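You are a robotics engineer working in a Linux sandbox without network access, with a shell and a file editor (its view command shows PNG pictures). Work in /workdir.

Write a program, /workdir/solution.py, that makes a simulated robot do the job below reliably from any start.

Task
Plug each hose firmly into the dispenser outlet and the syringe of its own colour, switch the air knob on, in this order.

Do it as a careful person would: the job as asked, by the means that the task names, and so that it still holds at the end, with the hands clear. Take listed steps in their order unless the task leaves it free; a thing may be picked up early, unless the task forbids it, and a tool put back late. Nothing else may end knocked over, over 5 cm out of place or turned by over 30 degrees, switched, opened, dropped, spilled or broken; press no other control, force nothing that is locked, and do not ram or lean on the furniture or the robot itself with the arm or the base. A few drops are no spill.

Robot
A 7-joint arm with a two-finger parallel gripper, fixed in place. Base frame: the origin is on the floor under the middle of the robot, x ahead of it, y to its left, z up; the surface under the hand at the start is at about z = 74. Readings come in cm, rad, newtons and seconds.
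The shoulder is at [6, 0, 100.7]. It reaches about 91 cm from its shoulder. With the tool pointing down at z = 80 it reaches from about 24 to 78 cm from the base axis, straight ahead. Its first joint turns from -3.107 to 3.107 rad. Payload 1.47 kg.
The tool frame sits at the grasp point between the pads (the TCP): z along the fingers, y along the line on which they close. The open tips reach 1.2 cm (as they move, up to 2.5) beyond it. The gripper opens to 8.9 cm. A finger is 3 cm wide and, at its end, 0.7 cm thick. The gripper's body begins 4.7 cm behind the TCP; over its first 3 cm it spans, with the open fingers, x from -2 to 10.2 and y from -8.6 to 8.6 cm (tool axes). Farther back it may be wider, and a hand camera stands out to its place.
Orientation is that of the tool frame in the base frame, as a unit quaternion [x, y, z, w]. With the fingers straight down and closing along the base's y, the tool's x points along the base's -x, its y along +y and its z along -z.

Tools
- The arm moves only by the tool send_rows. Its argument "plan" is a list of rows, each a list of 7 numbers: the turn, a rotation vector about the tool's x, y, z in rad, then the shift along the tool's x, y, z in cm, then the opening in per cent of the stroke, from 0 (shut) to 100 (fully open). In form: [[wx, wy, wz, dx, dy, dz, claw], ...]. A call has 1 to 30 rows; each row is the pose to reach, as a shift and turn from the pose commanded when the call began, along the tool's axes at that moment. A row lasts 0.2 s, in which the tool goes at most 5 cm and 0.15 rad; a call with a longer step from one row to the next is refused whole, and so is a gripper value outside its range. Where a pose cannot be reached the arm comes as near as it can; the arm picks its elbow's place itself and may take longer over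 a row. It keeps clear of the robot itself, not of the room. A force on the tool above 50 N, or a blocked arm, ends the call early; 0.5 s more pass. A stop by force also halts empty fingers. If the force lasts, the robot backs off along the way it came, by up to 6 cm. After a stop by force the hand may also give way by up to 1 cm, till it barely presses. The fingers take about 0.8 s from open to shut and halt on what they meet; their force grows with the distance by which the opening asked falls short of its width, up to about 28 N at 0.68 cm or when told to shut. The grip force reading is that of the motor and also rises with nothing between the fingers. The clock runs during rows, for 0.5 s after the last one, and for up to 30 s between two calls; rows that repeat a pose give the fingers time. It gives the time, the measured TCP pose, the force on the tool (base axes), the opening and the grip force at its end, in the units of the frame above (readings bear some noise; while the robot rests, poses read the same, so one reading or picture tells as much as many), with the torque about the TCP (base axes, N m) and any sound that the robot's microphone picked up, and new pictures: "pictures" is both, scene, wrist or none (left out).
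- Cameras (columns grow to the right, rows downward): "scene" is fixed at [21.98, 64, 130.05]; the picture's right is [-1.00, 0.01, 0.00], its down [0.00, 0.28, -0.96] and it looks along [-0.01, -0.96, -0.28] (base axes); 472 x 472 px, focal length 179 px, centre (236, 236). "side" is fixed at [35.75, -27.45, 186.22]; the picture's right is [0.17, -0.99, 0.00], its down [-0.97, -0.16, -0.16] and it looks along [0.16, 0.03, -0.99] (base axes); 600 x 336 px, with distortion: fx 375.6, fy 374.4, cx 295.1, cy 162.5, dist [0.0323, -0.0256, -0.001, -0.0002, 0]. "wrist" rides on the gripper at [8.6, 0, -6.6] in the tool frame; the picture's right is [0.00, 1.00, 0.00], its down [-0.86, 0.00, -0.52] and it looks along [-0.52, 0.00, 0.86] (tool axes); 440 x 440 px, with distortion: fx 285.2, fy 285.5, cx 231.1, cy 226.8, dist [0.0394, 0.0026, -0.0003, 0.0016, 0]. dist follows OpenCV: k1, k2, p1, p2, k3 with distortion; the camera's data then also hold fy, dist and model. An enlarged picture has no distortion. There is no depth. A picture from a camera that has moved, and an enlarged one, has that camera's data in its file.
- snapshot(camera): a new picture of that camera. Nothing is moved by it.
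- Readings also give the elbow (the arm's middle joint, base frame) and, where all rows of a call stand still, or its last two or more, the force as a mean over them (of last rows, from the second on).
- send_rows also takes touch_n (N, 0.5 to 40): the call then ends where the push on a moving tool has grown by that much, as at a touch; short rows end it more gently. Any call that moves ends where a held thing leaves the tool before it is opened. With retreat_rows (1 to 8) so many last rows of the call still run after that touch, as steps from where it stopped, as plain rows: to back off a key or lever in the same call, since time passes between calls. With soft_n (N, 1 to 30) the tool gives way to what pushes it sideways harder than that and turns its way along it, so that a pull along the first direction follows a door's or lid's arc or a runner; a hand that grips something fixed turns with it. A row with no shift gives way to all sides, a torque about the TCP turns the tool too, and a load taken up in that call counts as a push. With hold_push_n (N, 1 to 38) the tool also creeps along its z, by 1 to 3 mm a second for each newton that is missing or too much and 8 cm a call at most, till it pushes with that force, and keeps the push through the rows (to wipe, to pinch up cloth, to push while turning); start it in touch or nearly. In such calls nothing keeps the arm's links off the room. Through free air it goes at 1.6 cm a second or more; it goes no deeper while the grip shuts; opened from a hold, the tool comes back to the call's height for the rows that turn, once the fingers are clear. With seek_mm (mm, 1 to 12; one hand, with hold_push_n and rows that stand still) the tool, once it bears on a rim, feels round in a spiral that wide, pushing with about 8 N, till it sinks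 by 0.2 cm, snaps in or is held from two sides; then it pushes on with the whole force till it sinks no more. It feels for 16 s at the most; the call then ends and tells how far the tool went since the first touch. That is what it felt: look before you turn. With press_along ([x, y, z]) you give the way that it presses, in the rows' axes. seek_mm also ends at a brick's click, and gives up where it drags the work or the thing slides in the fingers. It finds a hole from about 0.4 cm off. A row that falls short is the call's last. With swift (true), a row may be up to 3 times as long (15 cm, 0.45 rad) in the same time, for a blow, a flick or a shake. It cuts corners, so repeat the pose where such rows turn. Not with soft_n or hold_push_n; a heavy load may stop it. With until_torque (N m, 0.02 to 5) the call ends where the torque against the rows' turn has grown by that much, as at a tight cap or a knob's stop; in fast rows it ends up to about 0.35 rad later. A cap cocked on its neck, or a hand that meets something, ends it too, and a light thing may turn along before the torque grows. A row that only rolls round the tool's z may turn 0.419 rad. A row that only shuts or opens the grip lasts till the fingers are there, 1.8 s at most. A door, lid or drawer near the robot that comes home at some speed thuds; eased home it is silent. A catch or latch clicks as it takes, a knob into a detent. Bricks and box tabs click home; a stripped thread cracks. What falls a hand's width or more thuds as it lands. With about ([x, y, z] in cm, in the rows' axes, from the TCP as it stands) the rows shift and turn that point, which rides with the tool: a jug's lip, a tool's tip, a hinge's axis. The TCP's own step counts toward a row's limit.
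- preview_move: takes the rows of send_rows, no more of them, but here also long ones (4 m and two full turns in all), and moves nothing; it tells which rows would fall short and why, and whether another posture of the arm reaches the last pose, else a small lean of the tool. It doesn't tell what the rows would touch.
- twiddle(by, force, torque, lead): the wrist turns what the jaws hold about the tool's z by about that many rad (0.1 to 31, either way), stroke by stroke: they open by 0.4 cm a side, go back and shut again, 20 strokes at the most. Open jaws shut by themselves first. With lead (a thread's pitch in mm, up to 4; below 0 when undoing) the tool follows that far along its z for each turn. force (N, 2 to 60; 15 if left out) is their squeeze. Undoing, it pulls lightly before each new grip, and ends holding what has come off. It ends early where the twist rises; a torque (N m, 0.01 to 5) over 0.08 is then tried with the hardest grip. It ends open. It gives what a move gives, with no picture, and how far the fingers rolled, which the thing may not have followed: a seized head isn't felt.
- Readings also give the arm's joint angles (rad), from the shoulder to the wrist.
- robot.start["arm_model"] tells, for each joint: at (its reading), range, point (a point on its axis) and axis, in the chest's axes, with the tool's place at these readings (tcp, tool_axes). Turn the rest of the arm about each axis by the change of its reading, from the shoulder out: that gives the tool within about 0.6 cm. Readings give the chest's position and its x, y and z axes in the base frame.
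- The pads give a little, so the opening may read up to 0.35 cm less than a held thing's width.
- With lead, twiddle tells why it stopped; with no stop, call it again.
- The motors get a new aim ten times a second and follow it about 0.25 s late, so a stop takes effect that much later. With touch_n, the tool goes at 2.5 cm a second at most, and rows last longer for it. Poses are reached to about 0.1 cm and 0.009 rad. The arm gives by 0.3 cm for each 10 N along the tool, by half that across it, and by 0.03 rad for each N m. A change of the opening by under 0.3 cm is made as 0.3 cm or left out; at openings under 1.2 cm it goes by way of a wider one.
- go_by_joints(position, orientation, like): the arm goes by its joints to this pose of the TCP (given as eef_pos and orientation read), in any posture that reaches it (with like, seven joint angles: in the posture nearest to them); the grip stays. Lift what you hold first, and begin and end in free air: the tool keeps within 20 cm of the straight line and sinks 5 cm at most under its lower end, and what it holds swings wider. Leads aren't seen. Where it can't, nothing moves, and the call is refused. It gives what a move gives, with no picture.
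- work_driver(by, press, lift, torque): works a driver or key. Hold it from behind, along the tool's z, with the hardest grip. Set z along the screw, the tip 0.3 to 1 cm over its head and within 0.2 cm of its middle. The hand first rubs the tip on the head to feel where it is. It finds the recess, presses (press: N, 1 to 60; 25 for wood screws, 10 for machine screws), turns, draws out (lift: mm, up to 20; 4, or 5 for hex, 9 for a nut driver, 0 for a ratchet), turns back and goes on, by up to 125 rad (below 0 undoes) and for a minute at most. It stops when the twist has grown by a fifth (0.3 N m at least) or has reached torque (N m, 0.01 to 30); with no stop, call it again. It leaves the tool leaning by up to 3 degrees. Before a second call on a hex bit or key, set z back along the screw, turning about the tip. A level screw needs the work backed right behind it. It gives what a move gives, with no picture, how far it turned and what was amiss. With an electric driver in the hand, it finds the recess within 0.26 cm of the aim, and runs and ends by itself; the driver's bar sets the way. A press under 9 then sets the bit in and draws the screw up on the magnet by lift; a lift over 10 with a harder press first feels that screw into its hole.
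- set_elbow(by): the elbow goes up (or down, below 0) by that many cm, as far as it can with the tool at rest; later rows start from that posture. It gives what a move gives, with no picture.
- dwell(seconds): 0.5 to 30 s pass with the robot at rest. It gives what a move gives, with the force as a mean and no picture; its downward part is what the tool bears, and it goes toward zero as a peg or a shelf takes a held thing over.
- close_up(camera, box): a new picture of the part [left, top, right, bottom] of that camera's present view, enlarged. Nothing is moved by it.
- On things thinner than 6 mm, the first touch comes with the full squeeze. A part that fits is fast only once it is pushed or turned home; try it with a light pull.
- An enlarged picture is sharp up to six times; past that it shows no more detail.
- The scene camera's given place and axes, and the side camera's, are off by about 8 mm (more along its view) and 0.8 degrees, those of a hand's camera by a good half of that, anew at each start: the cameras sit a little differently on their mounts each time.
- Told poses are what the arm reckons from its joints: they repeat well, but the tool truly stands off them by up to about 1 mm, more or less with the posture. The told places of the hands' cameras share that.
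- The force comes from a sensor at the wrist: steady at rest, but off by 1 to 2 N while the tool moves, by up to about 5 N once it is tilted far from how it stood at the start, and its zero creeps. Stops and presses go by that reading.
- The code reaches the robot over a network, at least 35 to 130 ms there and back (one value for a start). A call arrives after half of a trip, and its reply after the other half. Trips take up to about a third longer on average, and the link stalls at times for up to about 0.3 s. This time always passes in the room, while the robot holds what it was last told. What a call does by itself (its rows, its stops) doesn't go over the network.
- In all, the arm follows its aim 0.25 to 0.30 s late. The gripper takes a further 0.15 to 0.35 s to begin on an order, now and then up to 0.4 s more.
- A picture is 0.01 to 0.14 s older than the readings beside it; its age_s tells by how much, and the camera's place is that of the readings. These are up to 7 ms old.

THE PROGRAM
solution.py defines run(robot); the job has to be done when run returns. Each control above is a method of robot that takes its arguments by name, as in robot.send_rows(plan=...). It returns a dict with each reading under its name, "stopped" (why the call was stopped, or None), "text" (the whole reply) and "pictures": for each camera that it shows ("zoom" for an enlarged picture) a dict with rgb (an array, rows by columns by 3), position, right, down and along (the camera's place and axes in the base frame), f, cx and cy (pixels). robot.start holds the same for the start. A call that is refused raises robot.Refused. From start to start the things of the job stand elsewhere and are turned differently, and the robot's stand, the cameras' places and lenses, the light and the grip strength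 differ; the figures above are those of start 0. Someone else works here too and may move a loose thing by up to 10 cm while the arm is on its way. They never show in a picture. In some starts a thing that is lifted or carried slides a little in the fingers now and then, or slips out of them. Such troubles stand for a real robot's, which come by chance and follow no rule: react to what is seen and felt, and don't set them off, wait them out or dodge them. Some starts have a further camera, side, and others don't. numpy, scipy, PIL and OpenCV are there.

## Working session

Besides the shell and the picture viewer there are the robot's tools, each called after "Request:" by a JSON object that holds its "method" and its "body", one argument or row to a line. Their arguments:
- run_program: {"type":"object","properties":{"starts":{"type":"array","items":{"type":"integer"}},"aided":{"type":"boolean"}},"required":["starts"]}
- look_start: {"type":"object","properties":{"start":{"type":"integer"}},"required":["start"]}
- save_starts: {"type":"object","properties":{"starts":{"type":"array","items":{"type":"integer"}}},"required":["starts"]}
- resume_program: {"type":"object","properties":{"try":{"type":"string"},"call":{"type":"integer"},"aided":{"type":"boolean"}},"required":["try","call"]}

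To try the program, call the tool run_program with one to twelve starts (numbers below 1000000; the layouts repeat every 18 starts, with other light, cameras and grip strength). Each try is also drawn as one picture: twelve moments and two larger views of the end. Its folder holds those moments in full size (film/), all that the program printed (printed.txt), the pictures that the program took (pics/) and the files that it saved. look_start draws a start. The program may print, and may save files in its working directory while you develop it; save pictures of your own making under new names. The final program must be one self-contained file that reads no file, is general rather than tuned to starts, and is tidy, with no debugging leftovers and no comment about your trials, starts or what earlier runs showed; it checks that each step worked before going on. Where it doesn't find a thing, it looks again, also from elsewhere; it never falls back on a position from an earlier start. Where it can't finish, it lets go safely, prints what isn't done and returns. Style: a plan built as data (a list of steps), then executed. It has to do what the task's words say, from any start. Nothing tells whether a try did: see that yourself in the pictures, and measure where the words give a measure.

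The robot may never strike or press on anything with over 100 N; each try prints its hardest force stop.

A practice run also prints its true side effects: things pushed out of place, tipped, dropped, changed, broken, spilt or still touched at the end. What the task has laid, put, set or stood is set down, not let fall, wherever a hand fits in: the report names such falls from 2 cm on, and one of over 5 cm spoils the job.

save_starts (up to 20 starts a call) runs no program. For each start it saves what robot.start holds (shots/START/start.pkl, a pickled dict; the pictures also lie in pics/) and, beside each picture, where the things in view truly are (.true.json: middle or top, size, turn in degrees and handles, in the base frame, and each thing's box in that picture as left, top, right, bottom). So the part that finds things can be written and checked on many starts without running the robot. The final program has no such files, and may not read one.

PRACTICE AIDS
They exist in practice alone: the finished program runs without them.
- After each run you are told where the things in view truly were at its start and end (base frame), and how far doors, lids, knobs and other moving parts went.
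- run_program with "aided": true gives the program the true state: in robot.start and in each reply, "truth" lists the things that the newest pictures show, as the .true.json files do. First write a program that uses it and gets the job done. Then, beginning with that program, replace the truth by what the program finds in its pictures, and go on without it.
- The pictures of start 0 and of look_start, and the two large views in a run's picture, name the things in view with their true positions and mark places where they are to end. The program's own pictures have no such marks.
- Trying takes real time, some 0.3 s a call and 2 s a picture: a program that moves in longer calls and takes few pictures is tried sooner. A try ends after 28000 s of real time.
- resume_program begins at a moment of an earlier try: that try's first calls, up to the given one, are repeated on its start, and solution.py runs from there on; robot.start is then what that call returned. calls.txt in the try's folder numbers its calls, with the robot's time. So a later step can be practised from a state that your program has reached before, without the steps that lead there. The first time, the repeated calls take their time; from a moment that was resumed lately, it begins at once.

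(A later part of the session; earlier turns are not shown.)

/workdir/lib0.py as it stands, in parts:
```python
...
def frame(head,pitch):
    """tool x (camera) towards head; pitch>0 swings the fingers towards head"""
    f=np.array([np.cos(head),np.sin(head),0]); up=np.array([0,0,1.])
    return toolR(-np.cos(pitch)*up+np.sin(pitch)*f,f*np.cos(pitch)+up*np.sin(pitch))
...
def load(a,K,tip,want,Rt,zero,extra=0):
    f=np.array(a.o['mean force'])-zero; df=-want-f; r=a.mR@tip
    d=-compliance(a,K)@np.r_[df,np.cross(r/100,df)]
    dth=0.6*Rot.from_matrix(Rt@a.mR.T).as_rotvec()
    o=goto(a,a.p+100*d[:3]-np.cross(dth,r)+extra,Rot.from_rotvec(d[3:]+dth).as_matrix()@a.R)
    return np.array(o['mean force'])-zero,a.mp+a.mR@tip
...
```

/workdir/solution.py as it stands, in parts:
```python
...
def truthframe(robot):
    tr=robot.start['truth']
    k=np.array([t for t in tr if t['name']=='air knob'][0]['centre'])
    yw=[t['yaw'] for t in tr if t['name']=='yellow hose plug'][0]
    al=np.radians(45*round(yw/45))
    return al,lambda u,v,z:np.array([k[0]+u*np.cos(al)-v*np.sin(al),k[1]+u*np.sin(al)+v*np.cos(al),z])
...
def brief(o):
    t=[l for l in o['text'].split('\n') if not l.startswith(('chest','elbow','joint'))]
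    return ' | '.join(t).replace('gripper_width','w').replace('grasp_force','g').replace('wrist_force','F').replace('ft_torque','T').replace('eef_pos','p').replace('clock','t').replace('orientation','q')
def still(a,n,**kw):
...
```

```bash
mkdir -p /workdir/src; cd /workdir/src; cat > a_base.py <<'E'
"""Plug three hoses between an enamel dispenser and its syringes, then switch the air on.

Lengths are in cm, angles in rad and forces in N. Everything is found with the wrist camera.
"""
import itertools
from dataclasses import dataclass, replace
from functools import cached_property, lru_cache

import cv2
import numpy as np
from scipy import ndimage
from scipy.optimize import least_squares
from scipy.spatial.transform import Rotation
import pickle, time  # DEV
np.set_printoptions(precision=2, suppress=True, linewidth=200)  # DEV
def note(*a):  # DEV
    with open('log.txt', 'a') as f: print(*a, file=f)  # DEV

DEG = np.pi / 180
UP = np.array([0.0, 0.0, 1.0])
TABLE = 74.0
COLOURS = ('red', 'yellow', 'green')

# A plug is a hexagonal body with a pin in front and a ferrule behind. Its x points to the pin.
BODY = 2.7
CORNER = 0.866
FLAT = 0.75
PIN = 0.9
TIP = BODY / 2 + PIN
HOSE = 0.45


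class Failed(Exception):
    """A step cannot be finished."""


class Mishap(Failed):
    """A move went wrong in a way that another attempt may put right."""


# ---------------------------------------------------------------------------- geometry

def unit(vector):
    return np.asarray(vector, float) / np.linalg.norm(vector)


def wrap(angle):
    return (angle + np.pi) % (2 * np.pi) - np.pi


def spin(vector):
    return Rotation.from_rotvec(vector).as_matrix()


def spin_of(matrix):
    return Rotation.from_matrix(matrix).as_rotvec()


def towards(heading):
    return np.array([np.cos(heading), np.sin(heading), 0.0])


def heading_of(vector):
    return np.arctan2(vector[1], vector[0])


def attitude(heading, pitch):
    """Hand axes with the camera on the side of heading and the fingers swung that way by pitch."""
    ahead = towards(heading)
    x = np.cos(pitch) * ahead + np.sin(pitch) * UP
    z = np.sin(pitch) * ahead - np.cos(pitch) * UP
    return np.column_stack([x, np.cross(z, x), z])


def aligning(source, target):
    """The least rotation that takes one unit vector to another."""
    axis = np.cross(source, target)
    return spin(axis / (np.linalg.norm(axis) + 1e-12) * np.arccos(np.clip(source @ target, -1, 1)))


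@dataclass(frozen=True, eq=False)
class Pose:
    p: np.ndarray
    R: np.ndarray

    def __call__(self, points):
        return np.asarray(points, float) @ self.R.T + self.p

    def __mul__(self, other):
        return Pose(self(other.p), self.R @ other.R)

    def __add__(self, shift):
        return Pose(self.p + shift, self.R)

    def local(self, points):
        return (np.asarray(points, float) - self.p) @ self.R

    def inverse(self):
        return Pose(-self.p @ self.R, self.R.T)

    def varied(self, change):
        """Shifted and turned along its own axes."""
        return self * Pose(change[:3], spin(change[3:]))


def prism(back, front, radius):
    angles = np.arange(6) * np.pi / 3
    return np.array([[x, radius * np.cos(a), radius * np.sin(a)] for x in (back, front) for a in angles])


def corners(low, high):
    return np.array(list(itertools.product(*zip(low, high))), float)


def box_surface(low, high, spacing=1.0):
    axes = [np.linspace(a, b, int(np.ceil((b - a) / spacing)) + 1) for a, b in zip(low, high)]
    grid = np.array(list(itertools.product(*axes)))
    return grid[(np.isclose(grid, low) | np.isclose(grid, high)).any(1)]


PLUG_BODY = prism(-BODY / 2, BODY / 2, CORNER)
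PLUG_PIN = prism(BODY / 2, TIP, 0.33)
PLUG_TAIL = prism(-BODY / 2 - 2.0, -BODY / 2, 0.58)


# ---------------------------------------------------------------------------- the arm

STROKE = 8.9
PAD = 1.5


def reach_of_fingers(width):
    """How far the finger tips stand beyond the TCP at this opening."""
    return np.sqrt(5.5 ** 2 - (width / 2 - 0.89) ** 2) - 3.0


@lru_cache(maxsize=None)
def hand_points(width):
    """Points on the outside of the hand, in the tool frame."""
    tip, inner = reach_of_fingers(width), width / 2
    finger = [((-1.5, inner, tip - 1.6), (1.5, inner + 0.75, tip)),
              ((-1.6, inner, tip - 3.8), (1.6, inner + 1.6, tip - 1.6)),
              ((-1.8, inner, tip - 4.8), (1.8, inner + 2.8, tip - 3.8)),
              ((-2.0, inner, -6.0), (2.0, inner + 4.1, tip - 4.8))]
    body = [((-2.2, -5.3, -7.7), (2.2, 5.3, -4.7)), ((-3.8, -5.3, -15), (3.8, 5.3, -7.7)),
            ((6.5, -2.3, -10), (11.6, 2.3, -5.3)), ((3.8, -1.2, -16), (10, 1.2, -10)),
            ((-6.6, -3, -14), (-3.8, 3, -9)), ((-4.2, -4.2, -29), (4.2, 4.2, -15))]
    one = np.vstack([box_surface(*box) for box in finger])
    return np.vstack([one, one * [1, -1, 1]] + [box_surface(*box, 1.6) for box in body])


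class Chain:
    """Kinematics and springiness of the arm."""

    JOINT_GIVE = np.array([1.2, 1.1, 1.1, 1.1, 1.1, 1.9, 1.9]) * 1e-3
    TOOL_GIVE = np.array([1.6, 1.6, 2.8]) * 1e-4
    TOOL_TWIST = 0.026
    CENTRING = np.array([0, 0, 0.2, 0, 0.06, 0, 0.01])

    def __init__(self, start):
        model = start['arm_model']
        chest = Pose(np.array(start['chest position']), np.array(start['chest axes']).T)
        self.rest = np.array(model['at'])
        self.limits = np.array(model['range']) + [0.04, -0.04]
        self.points = chest(model['point'])
        self.axes = np.array([unit(axis) for axis in model['axis']]) @ chest.R.T
        self.tool = Pose(chest(model['tcp']), spin(spin_of(chest.R @ np.array(model['tool_axes']).T)))
        self.shoulder = self.points[0]

    def forward(self, joints):
        """The tool's pose, and the point and axis of each joint."""
        link, points, axes = Pose(np.zeros(3), np.eye(3)), [], []
        for turn, point, axis in zip(spin(self.axes * (joints - self.rest)[:, None]), self.points, self.axes):
            points.append(link(point))
            axes.append(link.R @ axis)
            link = link * Pose(point - turn @ point, turn)
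        return link * self.tool, np.array(points), np.array(axes)

    def jacobian(self, joints, length):
        tool, points, axes = self.forward(joints)
        return tool, np.vstack([np.cross(axes, tool.p - points).T / length, axes.T])

    def solve(self, pose, seed, centring=5):
        """Joint angles near seed that reach pose, or None."""
        joints = np.array(seed, float)
        for step in range(centring + 25):
            tool, jacobian = self.jacobian(joints, 30)
            error = np.r_[(pose.p - tool.p) / 30, spin_of(pose.R @ tool.R.T)]
            if step >= centring and np.linalg.norm(error) < 2e-3:
                return joints
            inverse = jacobian.T @ np.linalg.inv(jacobian @ jacobian.T + 1e-3 * np.eye(6))
            change = inverse @ error
            if step < centring:
                change -= (np.eye(7) - inverse @ jacobian) @ (self.CENTRING * joints)
            joints = np.clip(joints + change * min(1, 0.3 / (np.abs(change).max() + 1e-9)), *self.limits.T)
        return None

    def bearing(self, point):
        return heading_of(point - self.shoulder)

    def heading(self, pose):
        """Where the camera's side of the hand points, unwrapped the way the wrist has to turn."""
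        bearing = self.bearing(pose.p)
        return bearing + wrap(heading_of(pose.R[:, 1]) + np.pi / 2 - bearing)

    def posture(self, pose):
        """The elbow-up joint angles that reach pose, or None."""
        bearing = self.bearing(pose.p)
        roll = np.clip(bearing - self.heading(pose), -2.9, 2.9)
        return self.solve(pose, [bearing, 0, 0, 1.7, 0, 1.4, roll], centring=30)

    def line(self, start, end, pace, turn):
        """Poses on the straight way from start to end, at most pace and turn apart."""
        first, last = self.heading(start), self.heading(end)
        upright = spin(-first * UP) @ start.R
        tilt = spin_of(spin(-last * UP) @ end.R @ upright.T)
        steps = max(np.linalg.norm(end.p - start.p) / pace, np.linalg.norm(np.abs(tilt) + abs(last - first) * UP) / turn)
        shares = np.linspace(0, 1, int(steps) + 2)[1:]
        return [Pose(start.p + s * (end.p - start.p), spin((first + s * (last - first)) * UP) @ spin(s * tilt) @ upright)
                for s in shares]

    def compliance(self, joints):
        """Shift (m) and turn of the tool for each N and N m on it, in base axes."""
        tool, jacobian = self.jacobian(joints, 100)
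        give = (jacobian * self.JOINT_GIVE) @ jacobian.T
        give[:3, :3] += tool.R @ np.diag(self.TOOL_GIVE) @ tool.R.T
        give[3:, 3:] += self.TOOL_TWIST * np.eye(3)
        return give


class Arm:
    """Moves the robot and keeps its latest readings."""

    def __init__(self, robot):
        self.robot = robot
        self.chain = Chain(robot.start)
        self.opening = 100.0
        self.sounds = ''
        self.read(robot.start)

    def read(self, reply):
        self.pose = Pose(np.array(reply['eef_pos']), Rotation.from_quat(reply['orientation']).as_matrix())
        self.joints = np.array(reply['joint angles'])
        self.width = reply['gripper_width']
        self.force = np.array(reply.get('mean force', reply['wrist_force']))
        self.stopped = reply.get('stopped')
        self.sounds += ' '.join(line for line in reply['text'].splitlines() if line.startswith('heard'))
        self.clock = reply['clock']; self.reply = reply  # DEV
        if self.stopped or 'heard' in reply['text']: note('   !', self.clock, self.stopped, [l for l in reply['text'].splitlines() if l.startswith('heard')])  # DEV

    def send(self, poses, **options):
        rows = [[*spin_of(self.pose.R.T @ pose.R), *self.pose.local(pose.p), self.opening] for pose in poses]
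        try:
            self.read(self.robot.send_rows(plan=np.array(rows).tolist(), pictures='none', **options))
        except self.robot.Refused as refusal:
            raise Mishap(f'a move was refused: {refusal}') from refusal

    def slide(self, *route, pace=3.0, turn=0.11, **options):
        """Go along straight lines through the poses of route; a stop on the way ends the move."""
        poses = [self.pose]
        for pose in route:
            poses += self.chain.line(poses[-1], pose, pace, turn)
        poses = poses[1:] + poses[-1:]
        for first in range(0, len(poses), 30):
            self.send(poses[first:first + 30], **options)
            if self.stopped:
                return

    def move(self, *route, **options):
        """Like slide, but the hand has to arrive."""
        self.slide(*route, **options)
        if self.stopped:
            raise Mishap(f'the move was stopped: {self.stopped}')
        if np.linalg.norm(self.pose.p - route[-1].p) > 1.2:
            raise Mishap('the arm fell short')

    def swing(self, pose, joints):
        try:
            self.read(self.robot.go_by_joints(position=pose.p.tolist(), like=joints.tolist(),
                                              orientation=Rotation.from_matrix(pose.R).as_quat().tolist()))
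        except self.robot.Refused as refusal:
            note('   refused', refusal)  # DEV
            self.move(pose)
        if self.stopped:
            raise Mishap(f'the move was stopped: {self.stopped}')

    def nudge(self, shift=(0, 0, 0), turn=(0, 0, 0)):
        """Change the commanded pose a little, then stand still to feel the force."""
        steps = int(max(np.linalg.norm(shift) / 0.6, np.linalg.norm(turn) / 0.05)) + 1
        poses = [Pose(self.pose.p + np.multiply(shift, s), spin(np.multiply(turn, s)) @ self.pose.R)
                 for s in np.linspace(0, 1, steps + 1)[1:]]
        self.send(poses + poses[-1:] * 2)
        if self.stopped:
            raise Mishap(f'the push was stopped: {self.stopped}')

    def open_to(self, width):
        opening = 100 * width / STROKE
        if opening != self.opening:
            self.opening = opening
            self.send([self.pose])
E
cat > b_vision.py <<'E'


# ---------------------------------------------------------------------------- seeing

STRENGTH = {'red': 0.25, 'yellow': 0.28, 'green': 0.15, 'blue': 0.2}


def camera_pose(picture):
    axes = np.column_stack([picture['right'], picture['down'], picture['along']])
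    return Pose(np.array(picture['position'], float), spin(spin_of(axes)))


class View:
    """One picture without distortion, and the camera that took it."""

    def __init__(self, picture, mount, gain):
        self.image = cv2.GaussianBlur(np.asarray(picture['rgb'], np.float32), (0, 0), 0.7) * np.float32(gain)
        self.focal = picture['f']
        self.centre = np.array([picture['cx'], picture['cy']]) - 0.5
        self.told = camera_pose(picture)
        self.camera = self.told.varied(mount)
        self.hidden = np.zeros(self.image.shape[:2], bool)

    def project(self, points):
        local = self.camera.local(points)
        return self.focal * local[..., :2] / np.maximum(local[..., 2:], 0.5) + self.centre

    def rays(self, pixels):
        flat = (np.asarray(pixels, float) - self.centre) / self.focal
        rays = np.concatenate([flat, np.ones_like(flat[..., :1])], -1) @ self.camera.R.T
        return rays / np.linalg.norm(rays, axis=-1, keepdims=True)

    def on_level(self, pixels, height):
        rays = self.rays(pixels)
        return self.camera.p + rays * (height - self.camera.p[2]) / np.minimum(rays[..., 2:], -1e-3)

    def scale(self, point):
        """Pixels per cm at point."""
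        return self.focal / max(self.camera.local(point)[2], 0.5)

    def sample(self, image, points, outside=0):
        pixels = self.project(points).reshape(-1, 2)
        return ndimage.map_coordinates(np.float32(image), pixels.T[::-1], order=1, cval=outside)

    def outline(self, points):
        """The mask of the convex hull of points."""
        mask = np.zeros(self.hidden.shape, np.uint8)
        cv2.fillConvexPoly(mask, cv2.convexHull(np.int32(np.round(self.project(points)))), 1)
        return mask > 0

    @cached_property
    def strength(self):
        red, green, blue = np.moveaxis(self.image, 2, 0)
        top = self.image.max(2) + 12
        off_yellow = 2 * np.maximum(0, 0.6 * red - green) + 3 * np.maximum(0, green - red)
        return {'red': (red - np.maximum(green, blue) - np.abs(green - blue)) / top,
                'yellow': (np.minimum(red, green) - blue - off_yellow) / top,
                'green': (green - np.maximum(red, blue)) / top,
                'blue': (blue - red) / top}

    def mask(self, colour):
        return (self.strength[colour] > STRENGTH[colour]) & ~self.hidden

    @cached_property
    def clutter(self):
        return np.any([self.mask(colour) for colour in COLOURS], axis=0)


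class Eye:
    """The wrist camera."""

    def __init__(self, arm):
        picture = arm.robot.start['pictures']['wrist']
        self.arm = arm
        self.seat = arm.pose.inverse() * camera_pose(picture)
        self.lens = View(picture, np.zeros(6), np.ones(3))
        self.mount = np.zeros(6)
        self.gain = np.ones(3)

    def aimed(self, target, distance, axes, above=0.0):
        """The hand's pose that shows target at that distance, and that angle above the middle."""
        sight = self.seat([0, -distance * np.sin(above), distance * np.cos(above)])
        return Pose(target - axes @ sight, axes)

    def look(self, points=None, margin=3.0):
        """A picture of points with that margin round them, or of the whole view."""
        size = min(self.lens.hidden.shape)
        middle, half = np.full(2, size / 2), size // 2 - 1
        if points is not None:
            self.lens.camera = (self.arm.pose * self.seat).varied(self.mount)
            pixels = self.lens.project(points).reshape(-1, 2)
            spread = np.ptp(pixels, axis=0).max() / 2 + margin * self.lens.scale(np.reshape(points, (-1, 3)).mean(0))
            half = int(np.clip(spread, size / 12, half))
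            middle = np.clip((pixels.min(0) + pixels.max(0)) / 2, half, size - half)
        left, top = int(middle[0] - half), int(middle[1] - half)
        reply = self.arm.robot.close_up(camera='wrist', box=[left, top, left + 2 * half, top + 2 * half])
        self.truth = reply.get('truth')  # DEV
        return View(reply['pictures']['zoom'], self.mount, self.gain)

    def balance(self, view):
        """Set the colour gains so that the table in view comes out grey."""
        table = np.median(view.image[:len(view.image) * 6 // 10].reshape(-1, 3), axis=0)
        self.gain = self.gain * table.mean() / table
        view.image *= np.float32(table.mean() / table)


def disc(radius):
    radius = max(1, int(round(radius)))
    return cv2.getStructuringElement(cv2.MORPH_ELLIPSE, (2 * radius + 1, 2 * radius + 1))


def blobs(mask, least):
    """The pixels (column, row) of each patch of mask that has that many."""
    labels, _ = ndimage.label(mask)
    groups = ndimage.value_indices(labels, ignore_value=0).values()
    return [np.column_stack([columns, rows]) for rows, columns in groups if len(rows) >= least]


def find_holes(view, colour):
    """Middles of the uncoloured spots that lie within that colour, the largest first."""
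    strength, mask = view.strength[colour], view.mask(colour)
    found = []
    for pixels in blobs(ndimage.binary_fill_holes(mask) & ~mask, 3):
        (left, top), (right, bottom) = np.maximum(pixels.min(0) - 6, 0), pixels.max(0) + 7
        patch = strength[top:bottom, left:right]
        core = np.zeros(patch.shape, bool)
        core[pixels[:, 1] - top, pixels[:, 0] - left] = True
        near = ndimage.binary_dilation(core, iterations=3)
        around = patch[ndimage.binary_dilation(near, iterations=2) & ~near]
        level = np.median(around)
        weight = np.clip(1.5 - 2 * patch / max(level, 1e-3), 0, 1) * near
        if level > STRENGTH[colour] and weight.sum() > 2:
            row, column = ndimage.center_of_mass(weight)
            found.append((weight.sum(), np.array([column + left, row + top])))
    return [middle for _, middle in sorted(found, key=lambda hole: -hole[0])]


def find_knobs(view):
    """Outlines of dark round things that stand on something blue, the largest first."""
    scale = view.focal / max(view.camera.p[2] - TABLE - 10, 10)
    brightness, found = view.image.max(2), []
    for top in blobs(view.mask('blue'), 25 * scale ** 2):
        face = np.zeros(brightness.shape, np.uint8)
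        cv2.fillConvexPoly(face, cv2.convexHull(np.int32(top)), 1)
        dark = face * (brightness < 0.62 * np.median(brightness[top[:, 1], top[:, 0]])) * ~view.mask('blue')
        dark = cv2.morphologyEx(cv2.morphologyEx(dark, cv2.MORPH_CLOSE, disc(0.25 * scale)), cv2.MORPH_OPEN, disc(0.4 * scale))
        for pixels in blobs(dark, 2.5 * scale ** 2):
            middle, sides, _ = cv2.minAreaRect(np.float32(pixels))
            if max(sides) < min(1.5 * min(sides), 5 * scale):
                found.append((np.array(middle), max(sides) / 2))
    return sorted(found, key=lambda knob: -knob[1])


def crossing(sightings):
    """The point nearest to the rays of (view, pixel) pairs, and by how much they miss it."""
    origins = np.array([view.camera.p for view, _ in sightings])
    across = np.array([np.eye(3) - np.outer(*[view.rays(pixel)] * 2) for view, pixel in sightings])
    point = np.linalg.lstsq(across.sum(0), np.einsum('nij,nj->i', across, origins), rcond=None)[0]
    return point, np.linalg.norm(np.einsum('nij,nj->ni', across, point - origins), axis=1).max()


def triangulate(sightings):
    """All points above the table on which two sightings from different places agree, best first."""
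    found = []
    for pair in itertools.combinations(sightings, 2):
        if np.linalg.norm(pair[0][0].camera.p - pair[1][0].camera.p) > 7:
            point, miss = crossing(pair)
            if miss < 0.9 and TABLE + 2 < point[2] < TABLE + 25:
                found.append((miss, point))
    return [point for _, point in sorted(found, key=lambda pair: pair[0])]


def row_of_three(candidates):
    """One point of each colour such that the three stand in a level row, or None."""
    for points in itertools.product(*[candidates[colour][:8] for colour in COLOURS]):
        points = np.array(points)
        extents = np.linalg.svd(points - points.mean(0), compute_uv=False)
        gaps = np.linalg.norm(points - np.roll(points, 1, axis=0), axis=1)
        if np.ptp(points[:, 2]) < 2.0 and extents[1] < 1.3 and gaps.min() > 3 and gaps.max() < 25:
            return dict(zip(COLOURS, points))
    return None


def adjust(sightings, points):
    """Fit the camera's mount and the points to (view, index, pixel) sightings; also give the misses."""
    def misses(values):
        for view in {sighting[0] for sighting in sightings}:
            view.camera = view.told.varied(values[:6])
        places = values[6:].reshape(-1, 3)
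        return np.array([(view.project(places[i]) - pixel) / view.scale(places[i]) for view, i, pixel in sightings])

    def residuals(values):
        return np.r_[misses(values).ravel() / 0.02, values[:3] / 0.4, values[3:6] / 0.008]

    values = least_squares(residuals, np.r_[np.zeros(6), np.ravel(points)], loss='soft_l1', f_scale=2).x
    return values[:6], values[6:].reshape(-1, 3), np.linalg.norm(misses(values), axis=1)


def depth_inside(view, points, pixels):
    """How many pixels each pixel lies within the picture of the hull of points."""
    shown = view.project(points)
    hull = shown[cv2.convexHull(np.float32(shown), returnPoints=False)[:, 0]]
    edges = np.roll(hull, -1, axis=0) - hull
    normals = np.column_stack([-edges[:, 1], edges[:, 0]]) / (np.linalg.norm(edges, axis=1, keepdims=True) + 1e-9)
    return (pixels @ normals.T - (hull * normals).sum(1)).min(1)


def fit_plug(view, colour, guess, spread, unknown=None):
    """Fit a plug's body to the colour in view. Gives its pose and how well the two overlap (0 to 1).

    spread is the doubt in guess along and about its axes; unknown marks pixels that tell nothing.
    """
    scale = view.scale(guess.p)
    coloured = np.clip(view.strength[colour] / STRENGTH[colour] - 0.5, 0, 1)
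    known = ~view.hidden if unknown is None else ~view.hidden & ~unknown
    stride = max(1, int(scale / 45))
    grid = np.argwhere(known[::stride, ::stride])[:, ::-1] * stride
    grid = grid[np.linalg.norm(grid - view.project(guess.p), axis=1) < 3.5 * scale]
    change = np.zeros(6)
    for softness, band in ((0.15, 0.9), (0.06, 0.45), (0.025, 0.22), (0.012, 0.12)):
        pose, soft = guess.varied(change), max(softness * scale, 0.35)
        telling = (depth_inside(view, pose(PLUG_PIN), grid) < 0) & (depth_inside(view, pose(PLUG_TAIL), grid) < 0)
        pixels = grid[telling & (np.abs(depth_inside(view, pose(PLUG_BODY), grid)) < max(band * scale, 2.5))]
        if len(pixels) < 20:
            return pose, 0.0
        seen = coloured[pixels[:, 1], pixels[:, 0]]
        weight = np.sqrt(12 * soft / scale) * stride / (scale * max(0.015, softness / 2))

        def residuals(values):
            depth = depth_inside(view, guess.varied(values)(PLUG_BODY), pixels)
            doubt = values / spread
            return np.r_[weight * (0.5 + 0.5 * np.tanh(depth / (2 * soft)) - seen),
                         np.sign(doubt) * np.sqrt(4 * np.log1p(doubt ** 2 / 4))]

        change = least_squares(residuals, change, x_scale=np.minimum(spread, 0.1), max_nfev=20, ftol=1e-6).x
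    pose = guess.varied(change)
    depth = depth_inside(view, pose(PLUG_BODY), grid[telling])
    seen = coloured[grid[telling, 1], grid[telling, 0]] > 0.5
    return pose, (seen & (depth > 0)).sum() / max(1, ((depth > 0) | seen & (depth > -0.4 * scale)).sum())


def lying(centre, heading):
    """The pose of a plug on the table."""
    return Pose(np.r_[centre[:2], TABLE + FLAT], spin(heading * UP))


def find_plugs(view, colour):
    """Poses of the plugs of that colour that lie on the table in view."""
    mask, found = view.mask(colour), []
    scale = view.scale(view.on_level(np.array(mask.shape) / 2, TABLE + FLAT))
    for pixels in blobs(cv2.morphologyEx(np.uint8(mask), cv2.MORPH_OPEN, disc(0.42 * scale)), 1.2 * scale ** 2):
        points = view.on_level(pixels, TABLE + FLAT)
        length = np.linalg.svd(points - points.mean(0), full_matrices=False)[2][0]
        guess = lying(points.mean(0), heading_of(length))
        behind = np.array([[-x, y, -0.2] for x in np.arange(2.4, 3.3, 0.1) for y in np.arange(-0.5, 0.6, 0.1)])
        if view.sample(mask, guess(behind * [-1, 1, 1])).mean() > view.sample(mask, guess(behind)).mean():
            guess = lying(guess.p, heading_of(-length))
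        pose, overlap = fit_plug(view, colour, guess, np.array([1, 1, 0.06, 0.1, 0.04, 0.5]))
        hose = view.sample(mask, pose(behind)).mean(), view.sample(mask, pose(behind * [-1, 1, 1])).mean()
        note('    blob', colour, pose.p, round(heading_of(pose.R[:, 0]) / DEG), 'overlap', round(overlap, 2), np.array(hose))  # DEV
        if overlap > 0.7 and abs(pose.p[2] - TABLE - FLAT) < 1.5:
            found.append(pose if hose[0] >= hose[1] else pose.varied(np.r_[np.zeros(5), np.pi]))
    return found


def find_hose(view, colour):
    """(point, heading) along the lone stretches of that colour's hose on the table."""
    points = view.on_level(np.argwhere(view.mask(colour))[:, ::-1], TABLE + HOSE / 2)
    found = []
    for index in np.unique(np.round(points[:, :2] / 1.2), axis=0, return_index=True)[1]:
        near = points[np.linalg.norm(points - points[index], axis=1) < 1.3]
        if len(near) >= 12:
            _, extents, axes = np.linalg.svd(near - near.mean(0), full_matrices=False)
            extents = extents / np.sqrt(len(near))
            if extents[0] > 0.55 and extents[1] < 0.21:
                found.append((near.mean(0), heading_of(axes[0])))
    return found
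E
cd ..; cat > off2.py <<'E'
import json,glob,os,sys,pickle
exec(open('src/a_base.py').read()); exec(open('src/b_vision.py').read())
def note(*a): print(*a)
L=pickle.load(open('layouts.pkl','rb'))
def pic(f):
    c=json.load(open(f[:-4]+'.json')); c['rgb']=cv2.imread(f)[:,:,::-1]; return c
def frameof(s):
    l=L[s%18]; a=np.radians(l['yaw']); T=Pose(np.array([l['knob'][0],l['knob'][1],0.]),spin(a*UP)); return a,T
def gainof(p):
    med=np.median(p['rgb'][:260].reshape(-1,3),0); return med.mean()/med
def draw(view,pose,out=None,im=None):
    im=np.ascontiguousarray(np.clip(view.image,0,255).astype(np.uint8)[:,:,::-1]) if im is None else im
    for pts,c in ((PLUG_BODY,(255,0,255)),(prism(BODY/2,TIP,0.27),(255,255,0))):
        h=cv2.convexHull(np.int32(view.project(pose(pts))*16)); cv2.polylines(im,[h],True,c,1,cv2.LINE_AA,4)
    if out: cv2.imwrite(out,im)
    return im
E
cat > t13.py <<'E'
exec(open('off2.py').read())
for s in (0,1,2,7,15,17):
    a,T=frameof(s); p=pic(f'runs/003_start{s}/pics/002_wrist.png'); v=View(p,np.zeros(6),gainof(p)); t=time.time()
    print(s,'knobs',[(T.local(v.on_level(k,85.2)).round(1),round(r,1)) for k,r in find_knobs(v)])
    for c in COLOURS:
        print('  holes',c,[T.local(v.on_level(k,88.45)).round(1) for k in find_holes(v,c)])
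    note=lambda *a:0
    for c in COLOURS:
        print('  ',c,[(T.local(q.p).round(1),round((heading_of(q.R[:,0])-a)/DEG)) for q in find_plugs(v,c)],len(find_hose(v,c)))
    print(time.time()-t)
E
python t13.py
```

```text
0 knobs [(array([ 0.2, -0.3, 85.2]), 9.9)]
  holes red []
  holes yellow []
  holes green []
   red [(array([-15.9, -27.4,  75.2]), -87)] 55
   yellow [(array([-25.7, -31.6,  74.7]), -97)] 53
   green [] 56
0.6077766418457031
1 knobs [(array([-0.4, -0.1, 85.2]), 9.0)]
  holes red []
  holes yellow []
  holes green []
   red [] 44
   yellow [(array([-18.6, -32.1,  74.8]), -93)] 16
   green [] 59
0.536790132522583
2 knobs [(array([ 0.2, -0.6, 85.2]), 9.2)]
  holes red []
  holes yellow []
  holes green []
   red [(array([-12. , -31.3,  74.7]), 105), (array([-22.1,  14.6,  74.8]), 101)] 18
   yellow [(array([-23.6, -36.7,  74.8]), 90)] 4
   green [] 24
0.4619894027709961
7 knobs [(array([ 1.4, -0.1, 85.2]), 10.3)]
  holes red []
  holes yellow []
  holes green []
   red [(array([  3.4, -42. ,  74.7]), -91), (array([-5.9,  6.9, 75.3]), -262)] 23
   yellow [(array([-22.1,  10.9,  76. ]), -265)] 51
   green [(array([-7.7, -0.6, 74.9]), -266)] 56
0.6318390369415283
15 knobs [(array([-0.3, -1.2, 85.2]), 9.5)]
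  holes red []
  holes yellow []
  holes green []
   red [(array([-13.4,  -0.6,  74.8]), 93)] 59
   yellow [(array([-26.7,   8.4,  74.8]), 96)] 52
   green [] 59
0.6169967651367188
17 knobs [(array([ 0.3,  0.3, 85.2]), 9.5)]
  holes red []
  holes yellow []
  holes green []
   red [] 54
   yellow [(array([-26.6, -27.6,  74.8]), -102)] 61
   green [] 63
0.5850837230682373
```

```bash
cd /workdir; python - <<'E'
import re
s=open('src/b_vision.py').read()
a=s.index("    @cached_property\n    def strength"); b=s.index("    def mask(self")
s=s[:a]+'''    @cached_property
    def chroma(self):
        red, green, blue = np.moveaxis(self.image, 2, 0)
        off_yellow = 2 * np.maximum(0, 0.6 * red - green) + 3 * np.maximum(0, green - red)
        return {'red': red - np.maximum(green, blue) - np.abs(green - blue),
                'yellow': np.minimum(red, green) - blue - off_yellow,
                'green': green - np.maximum(red, blue),
                'blue': blue - red}

    @cached_property
    def strength(self):
        return {colour: chroma / (self.image.max(2) + 12) for colour, chroma in self.chroma.items()}

'''+s[b:]
a=s.index("def find_holes"); b=s.index("def find_knobs")
s=s[:a]+'''def find_holes(view, colour):
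    """Middles of the uncoloured spots that lie within that colour, the largest first."""
    chroma, found = view.chroma[colour], []
    vivid = view.mask(colour) & (chroma > 0.55 * ndimage.grey_closing(chroma, size=int(view.focal / 25) | 1))
    for pixels in blobs(ndimage.binary_fill_holes(vivid) & ~vivid, 3):
        (left, top), (right, bottom) = np.maximum(pixels.min(0) - 6, 0), pixels.max(0) + 7
        patch = chroma[top:bottom, left:right]
        core = np.zeros(patch.shape, bool)
        core[pixels[:, 1] - top, pixels[:, 0] - left] = True
        near = ndimage.binary_dilation(core, iterations=2)
        around = ndimage.binary_dilation(near, iterations=2) & ~near
        weight = np.clip(1.6 - 2 * patch / max(np.median(patch[around]), 1), 0, 1) * near
        if vivid[top:bottom, left:right][around].mean() > 0.85 and weight.sum() > 2:
            row, column = ndimage.center_of_mass(weight)
            found.append((weight.sum(), np.array([column + left, row + top])))
    return [middle for _, middle in sorted(found, key=lambda hole: -hole[0])]


'''+s[b:]
open('src/b_vision.py','w').write(s)
E
sed -i 's/    note=lambda \*a:0/    if s!=1: note=lambda *a:0\n    else: note=print/' t13.py; python t13.py | head -42
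cat > t14.py <<'E'
exec(open('off2.py').read())
ims=[]
for f,tilt,low in (('runs/008_start0/pics/009_zoom.png',12,None),('runs/012_start0/pics/070_zoom.png',45,None),('runs/008_start0/pics/061_zoom.png',45,None),('runs/011_start0/pics/142_zoom.png',45,None)):
    p=pic(f); st=pickle.load(open('shots/0/start.pkl','rb')); tool=Pose(np.array(st['eef_pos']),Rotation.from_quat(st['orientation']).as_matrix()); seat=tool.inverse()*camera_pose(st['pictures']['wrist'])
    v=View(p,np.zeros(6),gainof(pic('runs/003_start0/pics/002_wrist.png'))); hand=v.told*seat.inverse()
    R=attitude(0,tilt*DEG); P=np.array([1.1-(R@[1.5,0,2.5])[0],0,74.1-(R@[-1.5,0,2.5])[2]]); held=Pose(P,R).inverse()*lying(np.zeros(2),0)
    dark=(v.image.max(2)<60)&~v.mask('yellow'); t=time.time()
    q,ov=fit_plug(v,'yellow',hand*held,np.array([.5,.5,.5,.3,.1,.05]),ndimage.binary_dilation(dark,iterations=3)); d=(hand*held).inverse()*q
    print(d.p,spin_of(d.R)/DEG,ov,time.time()-t); ims.append(draw(v,q))
cv2.imwrite('v/a.png',np.hstack(ims))
E
python t14.py
```

```text
0 knobs [(array([ 0.2, -0.3, 85.2]), 9.9)]
  holes red [array([ -4. , -28. ,  88.4])]
  holes yellow [array([ -3.9, -34.8,  88.5])]
  holes green [array([ -4.1, -21.3,  88.4])]
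   red [(array([-15.9, -27.4,  75.2]), -87)] 55
   yellow [(array([-25.7, -31.6,  74.7]), -97)] 53
   green [] 56
0.5957951545715332
1 knobs [(array([-0.4, -0.1, 85.2]), 9.0)]
  holes red [array([ -5.1, -27.6,  88.4])]
  holes yellow [array([ -5.1, -34.3,  88.4])]
  holes green [array([ -5.1, -21. ,  88.4])]
    blob red [50.96 29.6  98.42] 138 overlap 0.83 [0. 0.]
    blob red [30.89 50.18 80.07] 135 overlap 0.96 [0.12 0.1 ]
   red [] 44
    blob yellow [57.03 25.46 93.09] 146 overlap 0.72 [0.   0.06]
    blob yellow [61.04 23.87 74.72] -108 overlap 0.57 [0. 0.]
    blob yellow [16.81 50.78 78.21] 135 overlap 0.98 [0.   0.48]
    blob yellow [48.92 16.19 74.8 ] -48 overlap 1.0 [0. 0.]
   yellow [(array([-18.6, -32.1,  74.8]), -93)] 16
    blob green [48.1  33.29 96.11] 139 overlap 0.72 [0. 0.]
    blob green [20.02 42.58 80.82] 139 overlap 0.98 [0.02 0.3 ]
    blob green [49.57 11.02 81.92] -50 overlap 0.96 [0.14 0.35]
   green [] 59
0.5406415462493896
2 knobs [(array([ 0.2, -0.6, 85.2]), 9.2)]
  holes red [array([ -4.3, -27.9,  88.4])]
  holes yellow [array([ -4.3, -34.6,  88.4])]
  holes green [array([ -4.3, -21.3,  88.4])]
   red [(array([-12. , -31.3,  74.7]), 105), (array([-22.1,  14.6,  74.8]), 101)] 18
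   yellow [(array([-23.6, -36.7,  74.8]), 90)] 4
   green [] 24
0.4693777561187744
7 knobs [(array([ 1.4, -0.1, 85.2]), 10.3)]
  holes red [array([ -3.2, -27.9,  88.4])]
  holes yellow [array([ -3.1, -34.7,  88.5])]
  holes green [array([ -3.2, -21.2,  88.4])]
   red [(array([  3.4, -42. ,  74.7]), -91), (array([-5.9,  6.9, 75.3]), -262)] 23
   yellow [(array([-22.1,  10.9,  76. ]), -265)] 51
   green [(array([-7.7, -0.6, 74.9]), -266)] 56
0.6444799900054932
15 knobs [(array([-0.3, -1.2, 85.2]), 9.5)]
[ 0.37 -0.4   0.18] [-0.93 -1.5   0.85] 0.9901471803188397 2.3573737144470215
[-0.22 -0.42  2.19] [-8.8   9.14 10.93] 0.977193627797742 1.4873547554016113
[-0.52 -0.3   4.08] [15.12 28.44 -1.03] 0.9860885839051778 1.8965883255004883
[ 0.56 -0.21  0.02] [24.38  2.8   9.79] 0.9886231844038217 1.2000799179077148
```

View /workdir/v/a.png

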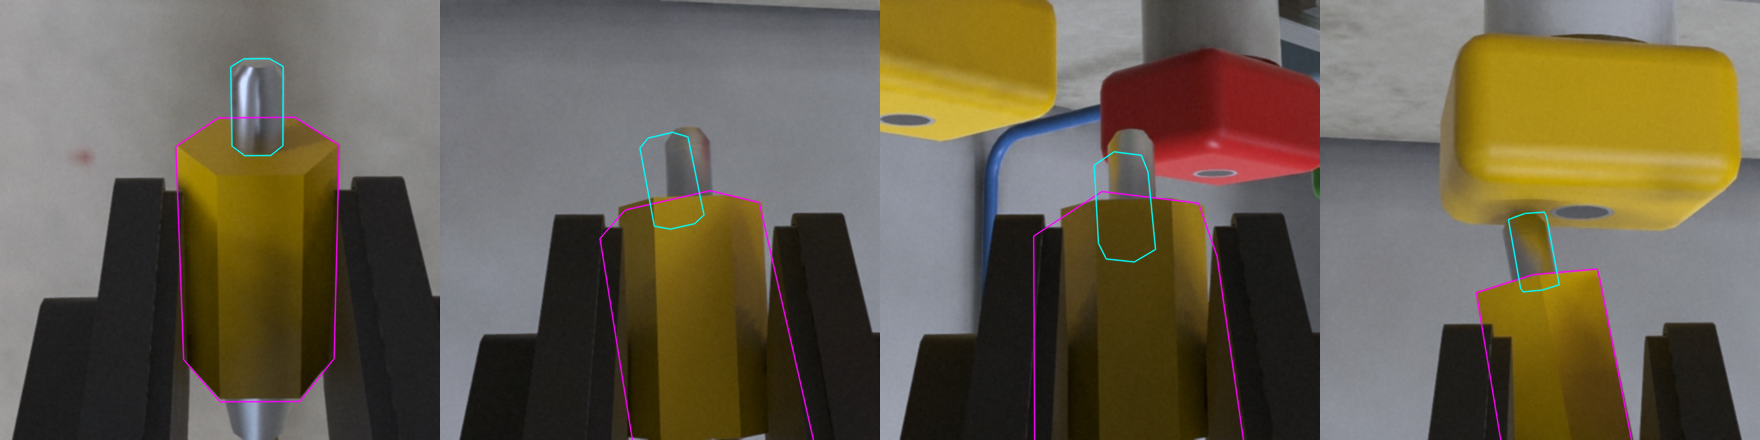

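```bash
cd /workdir; python - <<'E'
s=open('src/b_vision.py').read()
a=s.index("    change = np.zeros(6)\n    for softness"); b=s.index("    pose = guess.varied(change)\n    depth")
s=s[:a]+'''    change, blur = np.zeros(6), 2.0
    for band, slack in ((1.0, 0.12), (0.5, 0.05), (0.25, 0.02), (0.12, 0.015)):
        pose = guess.varied(change)
        telling = (depth_inside(view, pose(PLUG_PIN), grid) < 0) & (depth_inside(view, pose(PLUG_TAIL), grid) < 0)
        pixels = grid[telling & (np.abs(depth_inside(view, pose(PLUG_BODY), grid)) < max(band * scale, 3))]
        if len(pixels) < 20:
            return pose, 0.0
        seen = coloured[pixels[:, 1], pixels[:, 0]]
        weight = 2 * np.sqrt(blur / scale) * stride / (scale * max(slack, 0.4 / scale))

        def residuals(values):
            depth = depth_inside(view, guess.varied(values)(PLUG_BODY), pixels) / blur
            return np.r_[weight * (np.clip(0.5 + depth, 0, 1) - seen) * np.sqrt(1 + np.abs(depth)), values / spread]

        change = least_squares(residuals, change, x_scale=np.minimum(spread, 0.1), max_nfev=15, ftol=1e-4).x
'''+s[b:]
s=s.replace("stride = max(1, int(scale / 45))","stride = max(1, int(scale / 40))")
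open('src/b_vision.py','w').write(s)
E
python t13.py | grep -v holes; python t14.py
cd src; cat > c_bench.py <<'E'


# ---------------------------------------------------------------------------- the bench

@dataclass(frozen=True)
class Style:
    """How the hand stands for one kind of socket. Headings count from the way into the outlets."""
    heading: float          # of the hand at the socket
    pick_pitch: float       # of the hand as it takes the plug
    pitch: float            # of the hand at the socket
    lead: float             # how far the fingers' front corner is ahead of the plug's middle
    shoulder_pitch: float   # of the hand as it pushes a plug from behind
    rest_heading: float     # the handiest way for the plug to lie


STYLES = {'outlet': Style(0.0, 12 * DEG, 12 * DEG, 0.9, 35 * DEG, 80 * DEG),
          'syringe': Style(-170 * DEG, 52 * DEG, -38 * DEG, 1.3, -40 * DEG, -90 * DEG)}


@dataclass(eq=False)
class Socket:
    kind: str
    colour: str
    hole: np.ndarray
    plugged: bool = False


class Bench:
    """The dispenser, the syringes and what else the arm must keep clear of.

    Its frame stands under the knob: x leads into the outlets, y to the left, z is the height.
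    """

    DISPENSER = [((-4.6, -11.6, 0), (5.5, 7.6, TABLE + 8.6)), ((-1.6, -13.8, 0), (1.6, 9.8, TABLE + 0.7)),
                 ((-1.6, -1.6, 0), (1.6, 1.6, TABLE + 11.3))]
    SILL_AND_WALL = [((-200, -200, 98.5), (-21, -45.5, 104)), ((-200, -200, 0), (200, -65, 300))]

    def __init__(self, knob, syringes, shoulder):
        self.knob, self.shoulder = knob, shoulder
        self.sockets = [Socket('syringe', colour, hole) for colour, hole in syringes.items()]
        self.settle()

    def settle(self):
        """Work out the frame and the obstacles from where the holes now are."""
        rows = [np.array([socket.hole for socket in self.of(kind)]) for kind in STYLES if self.of(kind)]
        along = np.linalg.svd(np.vstack([row - row.mean(0) for row in rows])[:, :2])[2][0]
        inward = np.array([-along[1], along[0], 0])
        self.heading = heading_of(inward * np.sign(inward @ (self.knob - self.shoulder)))
        self.frame = Pose(self.knob * [1, 1, 0], spin(self.heading * UP))
        caps = self.frame.local([socket.hole for socket in self.of('syringe')])
        low, high = caps.min(0) * [1, 1, 0], caps.max(0) * [1, 1, 0]
        self.rack = [(low + [-3.6, -2.8, 0], high + [3.2, 3.5, TABLE + 0.45]),
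                     (low + [-1.0, -5.0, 0], high + [1.6, 5.6, TABLE + 0.7]),
                     (low + [1.5, -2.8, 0], high + [2.7, 3.5, TABLE + 9.6])]
        self.columns = [(cap * [1, 1, 0] - [1.4, 1.7, 0], cap + [1.4, 1.7, 0]) for cap in caps]
        self.front = min(low[0], self.DISPENSER[0][0][0])

    def of(self, kind):
        return [socket for socket in self.sockets if socket.kind == kind]

    def partner(self, socket):
        return next(other for other in self.sockets if other.colour == socket.colour and other is not socket)

    def way_in(self, socket):
        return -UP if socket.kind == 'syringe' else self.frame.R[:, 0]

    def attitude(self, heading, pitch):
        return attitude(self.heading + heading, pitch)

    def seated(self, socket):
        """The pose of a plug that is home in socket."""
        way = self.way_in(socket)
        return Pose(socket.hole - BODY / 2 * way, np.column_stack([way, self.frame.R[:, 1], np.cross(way, self.frame.R[:, 1])]))

    def plug_boxes(self):
        ends = [self.frame.local([socket.hole, socket.hole - 4.5 * self.way_in(socket)])
                for socket in self.sockets if socket.plugged]
        return [(end.min(0) - CORNER, end.max(0) + CORNER) for end in ends]

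    def boxes(self):
        return self.DISPENSER + self.rack + self.columns + self.plug_boxes()

    def gap(self, points, boxes):
        """The least distance from points to boxes, below zero inside one."""
        boxes = np.array(boxes, float)
        local = self.frame.local(points)[:, None]
        beyond = np.maximum(boxes[:, 0] - local, local - boxes[:, 1])
        return (np.linalg.norm(np.maximum(beyond, 0), axis=2) + np.minimum(beyond.max(2), 0)).min()

    def hide(self, view):
        """Blank out the coloured parts of the dispenser and the syringes in view, with their plugs."""
        shapes = [self.frame(corners(np.add(low, [-0.5, -0.5, TABLE + 2.2]), np.add(high, 0.5))) for low, high in self.columns]
        shapes += [self.frame(corners(low - 0.3, high + 0.3)) for low, high in self.plug_boxes()]
        shapes += [socket.hole + corners((-0.2, -2.1, -2.1), (0.2, 2.1, 2.1)) @ self.frame.R.T for socket in self.of('outlet')]
        for shape in shapes:
            view.hidden |= view.outline(shape)
        return view


@dataclass(frozen=True)
class Grip:
    """A grip on something that lies on the table. The fingers' lowest edge comes down at spot."""
    spot: np.ndarray
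    heading: float
    pitch: float
    thickness: float
    opening: float

    def pose(self):
        axes = attitude(self.heading, self.pitch)
        lowest = axes @ [-PAD * np.sign(self.pitch), 0, reach_of_fingers(self.thickness)]
        return Pose(np.r_[self.spot[:2], TABLE + 0.1] - lowest, axes)

    def footprint(self, margin=0.0):
        """Points on the table that the fingers come down on or sweep over as they shut."""
        tip, outer = reach_of_fingers(self.opening), self.opening / 2 + 0.85 + margin
        edge = self.pose()([[x, 0, z] for x in np.linspace(-PAD, PAD, 13) for z in np.linspace(tip - 2, tip, 9)])
        along = (edge[edge[:, 2] < TABLE + 0.8] - self.spot) @ towards(self.heading)
        across = np.arange(self.thickness / 2 + 0.3, outer, 0.12)
        points = [[x, y, 0] for x in np.arange(along.min() - margin, along.max() + margin, 0.15) for y in (*across, *-across)]
        return Pose(np.r_[self.spot[:2], TABLE + HOSE / 2], spin(self.heading * UP))(points)

    def unobstructed(self, view, margin=0.0):
        return view.sample(view.clutter, self.footprint(margin), outside=1).mean() < 0.012


def plug_grip(plug, style):
    """The grip with which a plug goes into a socket of that style."""
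    heading = heading_of(plug.R[:, 0])
    spot = plug.p + (style.lead - 2 * PAD * np.cos(style.pick_pitch)) * towards(heading)
    return Grip(spot, heading, style.pick_pitch, 2 * CORNER, 2.7)


def spare_grips(plug, hose):
    """Grips on a plug or on its hose that serve to shift it, the handiest first."""
    heading, grips = heading_of(plug.R[:, 0]), []
    for flip, pitch in itertools.product((0, np.pi), np.array([0, -15, 25, 40, 52]) * DEG):
        for ahead in (0.0, 0.7, -0.7):
            spot = plug.p + ahead * towards(heading) - (pitch > 0) * 0.2 * towards(heading + flip)
            grips.append((abs(pitch) + abs(ahead) + flip / 4, Grip(spot, heading + flip, pitch, 2 * CORNER, 2.7)))
        for point, along in hose:
            distance = np.linalg.norm(point - plug.p)
            if distance > 3.0 and abs(pitch) < 45 * DEG:
                grips.append((2 + distance + 4 * abs(pitch), Grip(point, along + flip, pitch, HOSE, 1.8)))
    return [grip for _, grip in sorted(grips, key=lambda pair: pair[0])]


class Pilot:
    """Takes the hand about the bench without touching anything."""

    HIGH = TABLE + 25

    def __init__(self, arm, bench):
        self.arm, self.bench, self.chain = arm, bench, arm.chain

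    def clearance(self, pose, width, joints=None, held=None):
        """The room round the hand, the plug that it holds and, given the joints, the forearm."""
        hand = pose(hand_points(round(width, 1)))
        points = hand if held is None else np.vstack([hand, (pose * held)(np.vstack([PLUG_BODY, PLUG_PIN]))])
        bulk = hand[hand_points(round(width, 1))[:, 2] < -4.5]
        room = min(self.bench.gap(points, self.bench.boxes()), self.bench.gap(hand, self.bench.SILL_AND_WALL) - 1.5,
                   bulk[:, 2].min() - TABLE - 1.4)
        if joints is not None:
            elbow, wrist = self.chain.forward(joints)[1][[3, 5]]
            links = np.vstack([np.linspace(elbow, wrist, 8), np.linspace(wrist, pose([0, 0, -25]), 3)])
            room = min(room, self.bench.gap(links, self.bench.SILL_AND_WALL) - 7)
        return room

    def passable(self, route, width, margin, held=None):
        """Whether the arm can follow the straight lines through route, with that much room or as much as at its ends."""
        joints = self.chain.posture(route[0])
        ends = [(pose.p, self.clearance(pose, width, held=held)) for pose in (route[0], route[-1])]
        for start, end in zip(route, route[1:]):
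            for pose in self.chain.line(start, end, 2.0, 0.15):
                joints = None if joints is None else self.chain.solve(pose, joints, centring=2)
                needed = min(margin, *[room - 0.15 + 0.1 * np.linalg.norm(pose.p - point) for point, room in ends])
                if joints is None or self.clearance(pose, width, joints, held) < needed:
                    return False
        return True

    def admits(self, pose, width, margin):
        if self.clearance(pose, width) < margin or abs(self.chain.heading(pose) - self.chain.bearing(pose.p)) > 172 * DEG:
            return False
        joints = self.chain.posture(pose)
        return joints is not None and self.clearance(pose, width, joints) >= margin

    def hub(self):
        return Pose(self.bench.frame([-19, -10, self.HIGH + 5]), self.bench.attitude(0, 10 * DEG))

    def exits(self, pose, width):
        """Poses in the open, straight above pose or towards the hub, from which the arm may swing."""
        raised = pose + max(0.0, self.HIGH - pose.p[2]) * UP
        inward = (self.hub().p - raised.p) * [1, 1, 0]
        for share, sink in ((0, 0), (0.3, 0), (0.6, 0), (0.3, 6), (1, 0), (0.6, 9), (1, 9)):
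            candidate = raised + share * inward - sink * UP * (pose.p[2] < self.HIGH - sink)
            if self.admits(candidate, width, 2.0) and self.passable([pose, candidate], width, 1.5):
                yield candidate

    def swings_clear(self, start, end, width):
        path = [(self.chain.forward(joints)[0], joints) for joints in np.linspace(start, end, 14)]
        floor = min(path[0][0].p[2], path[-1][0].p[2], self.HIGH) - 4
        return all(pose.p[2] > floor and self.clearance(pose, width, joints) > 1.5 for pose, joints in path)

    def go(self, goal):
        """Take the empty hand to goal, over the top of everything."""
        arm, width = self.arm, self.arm.width
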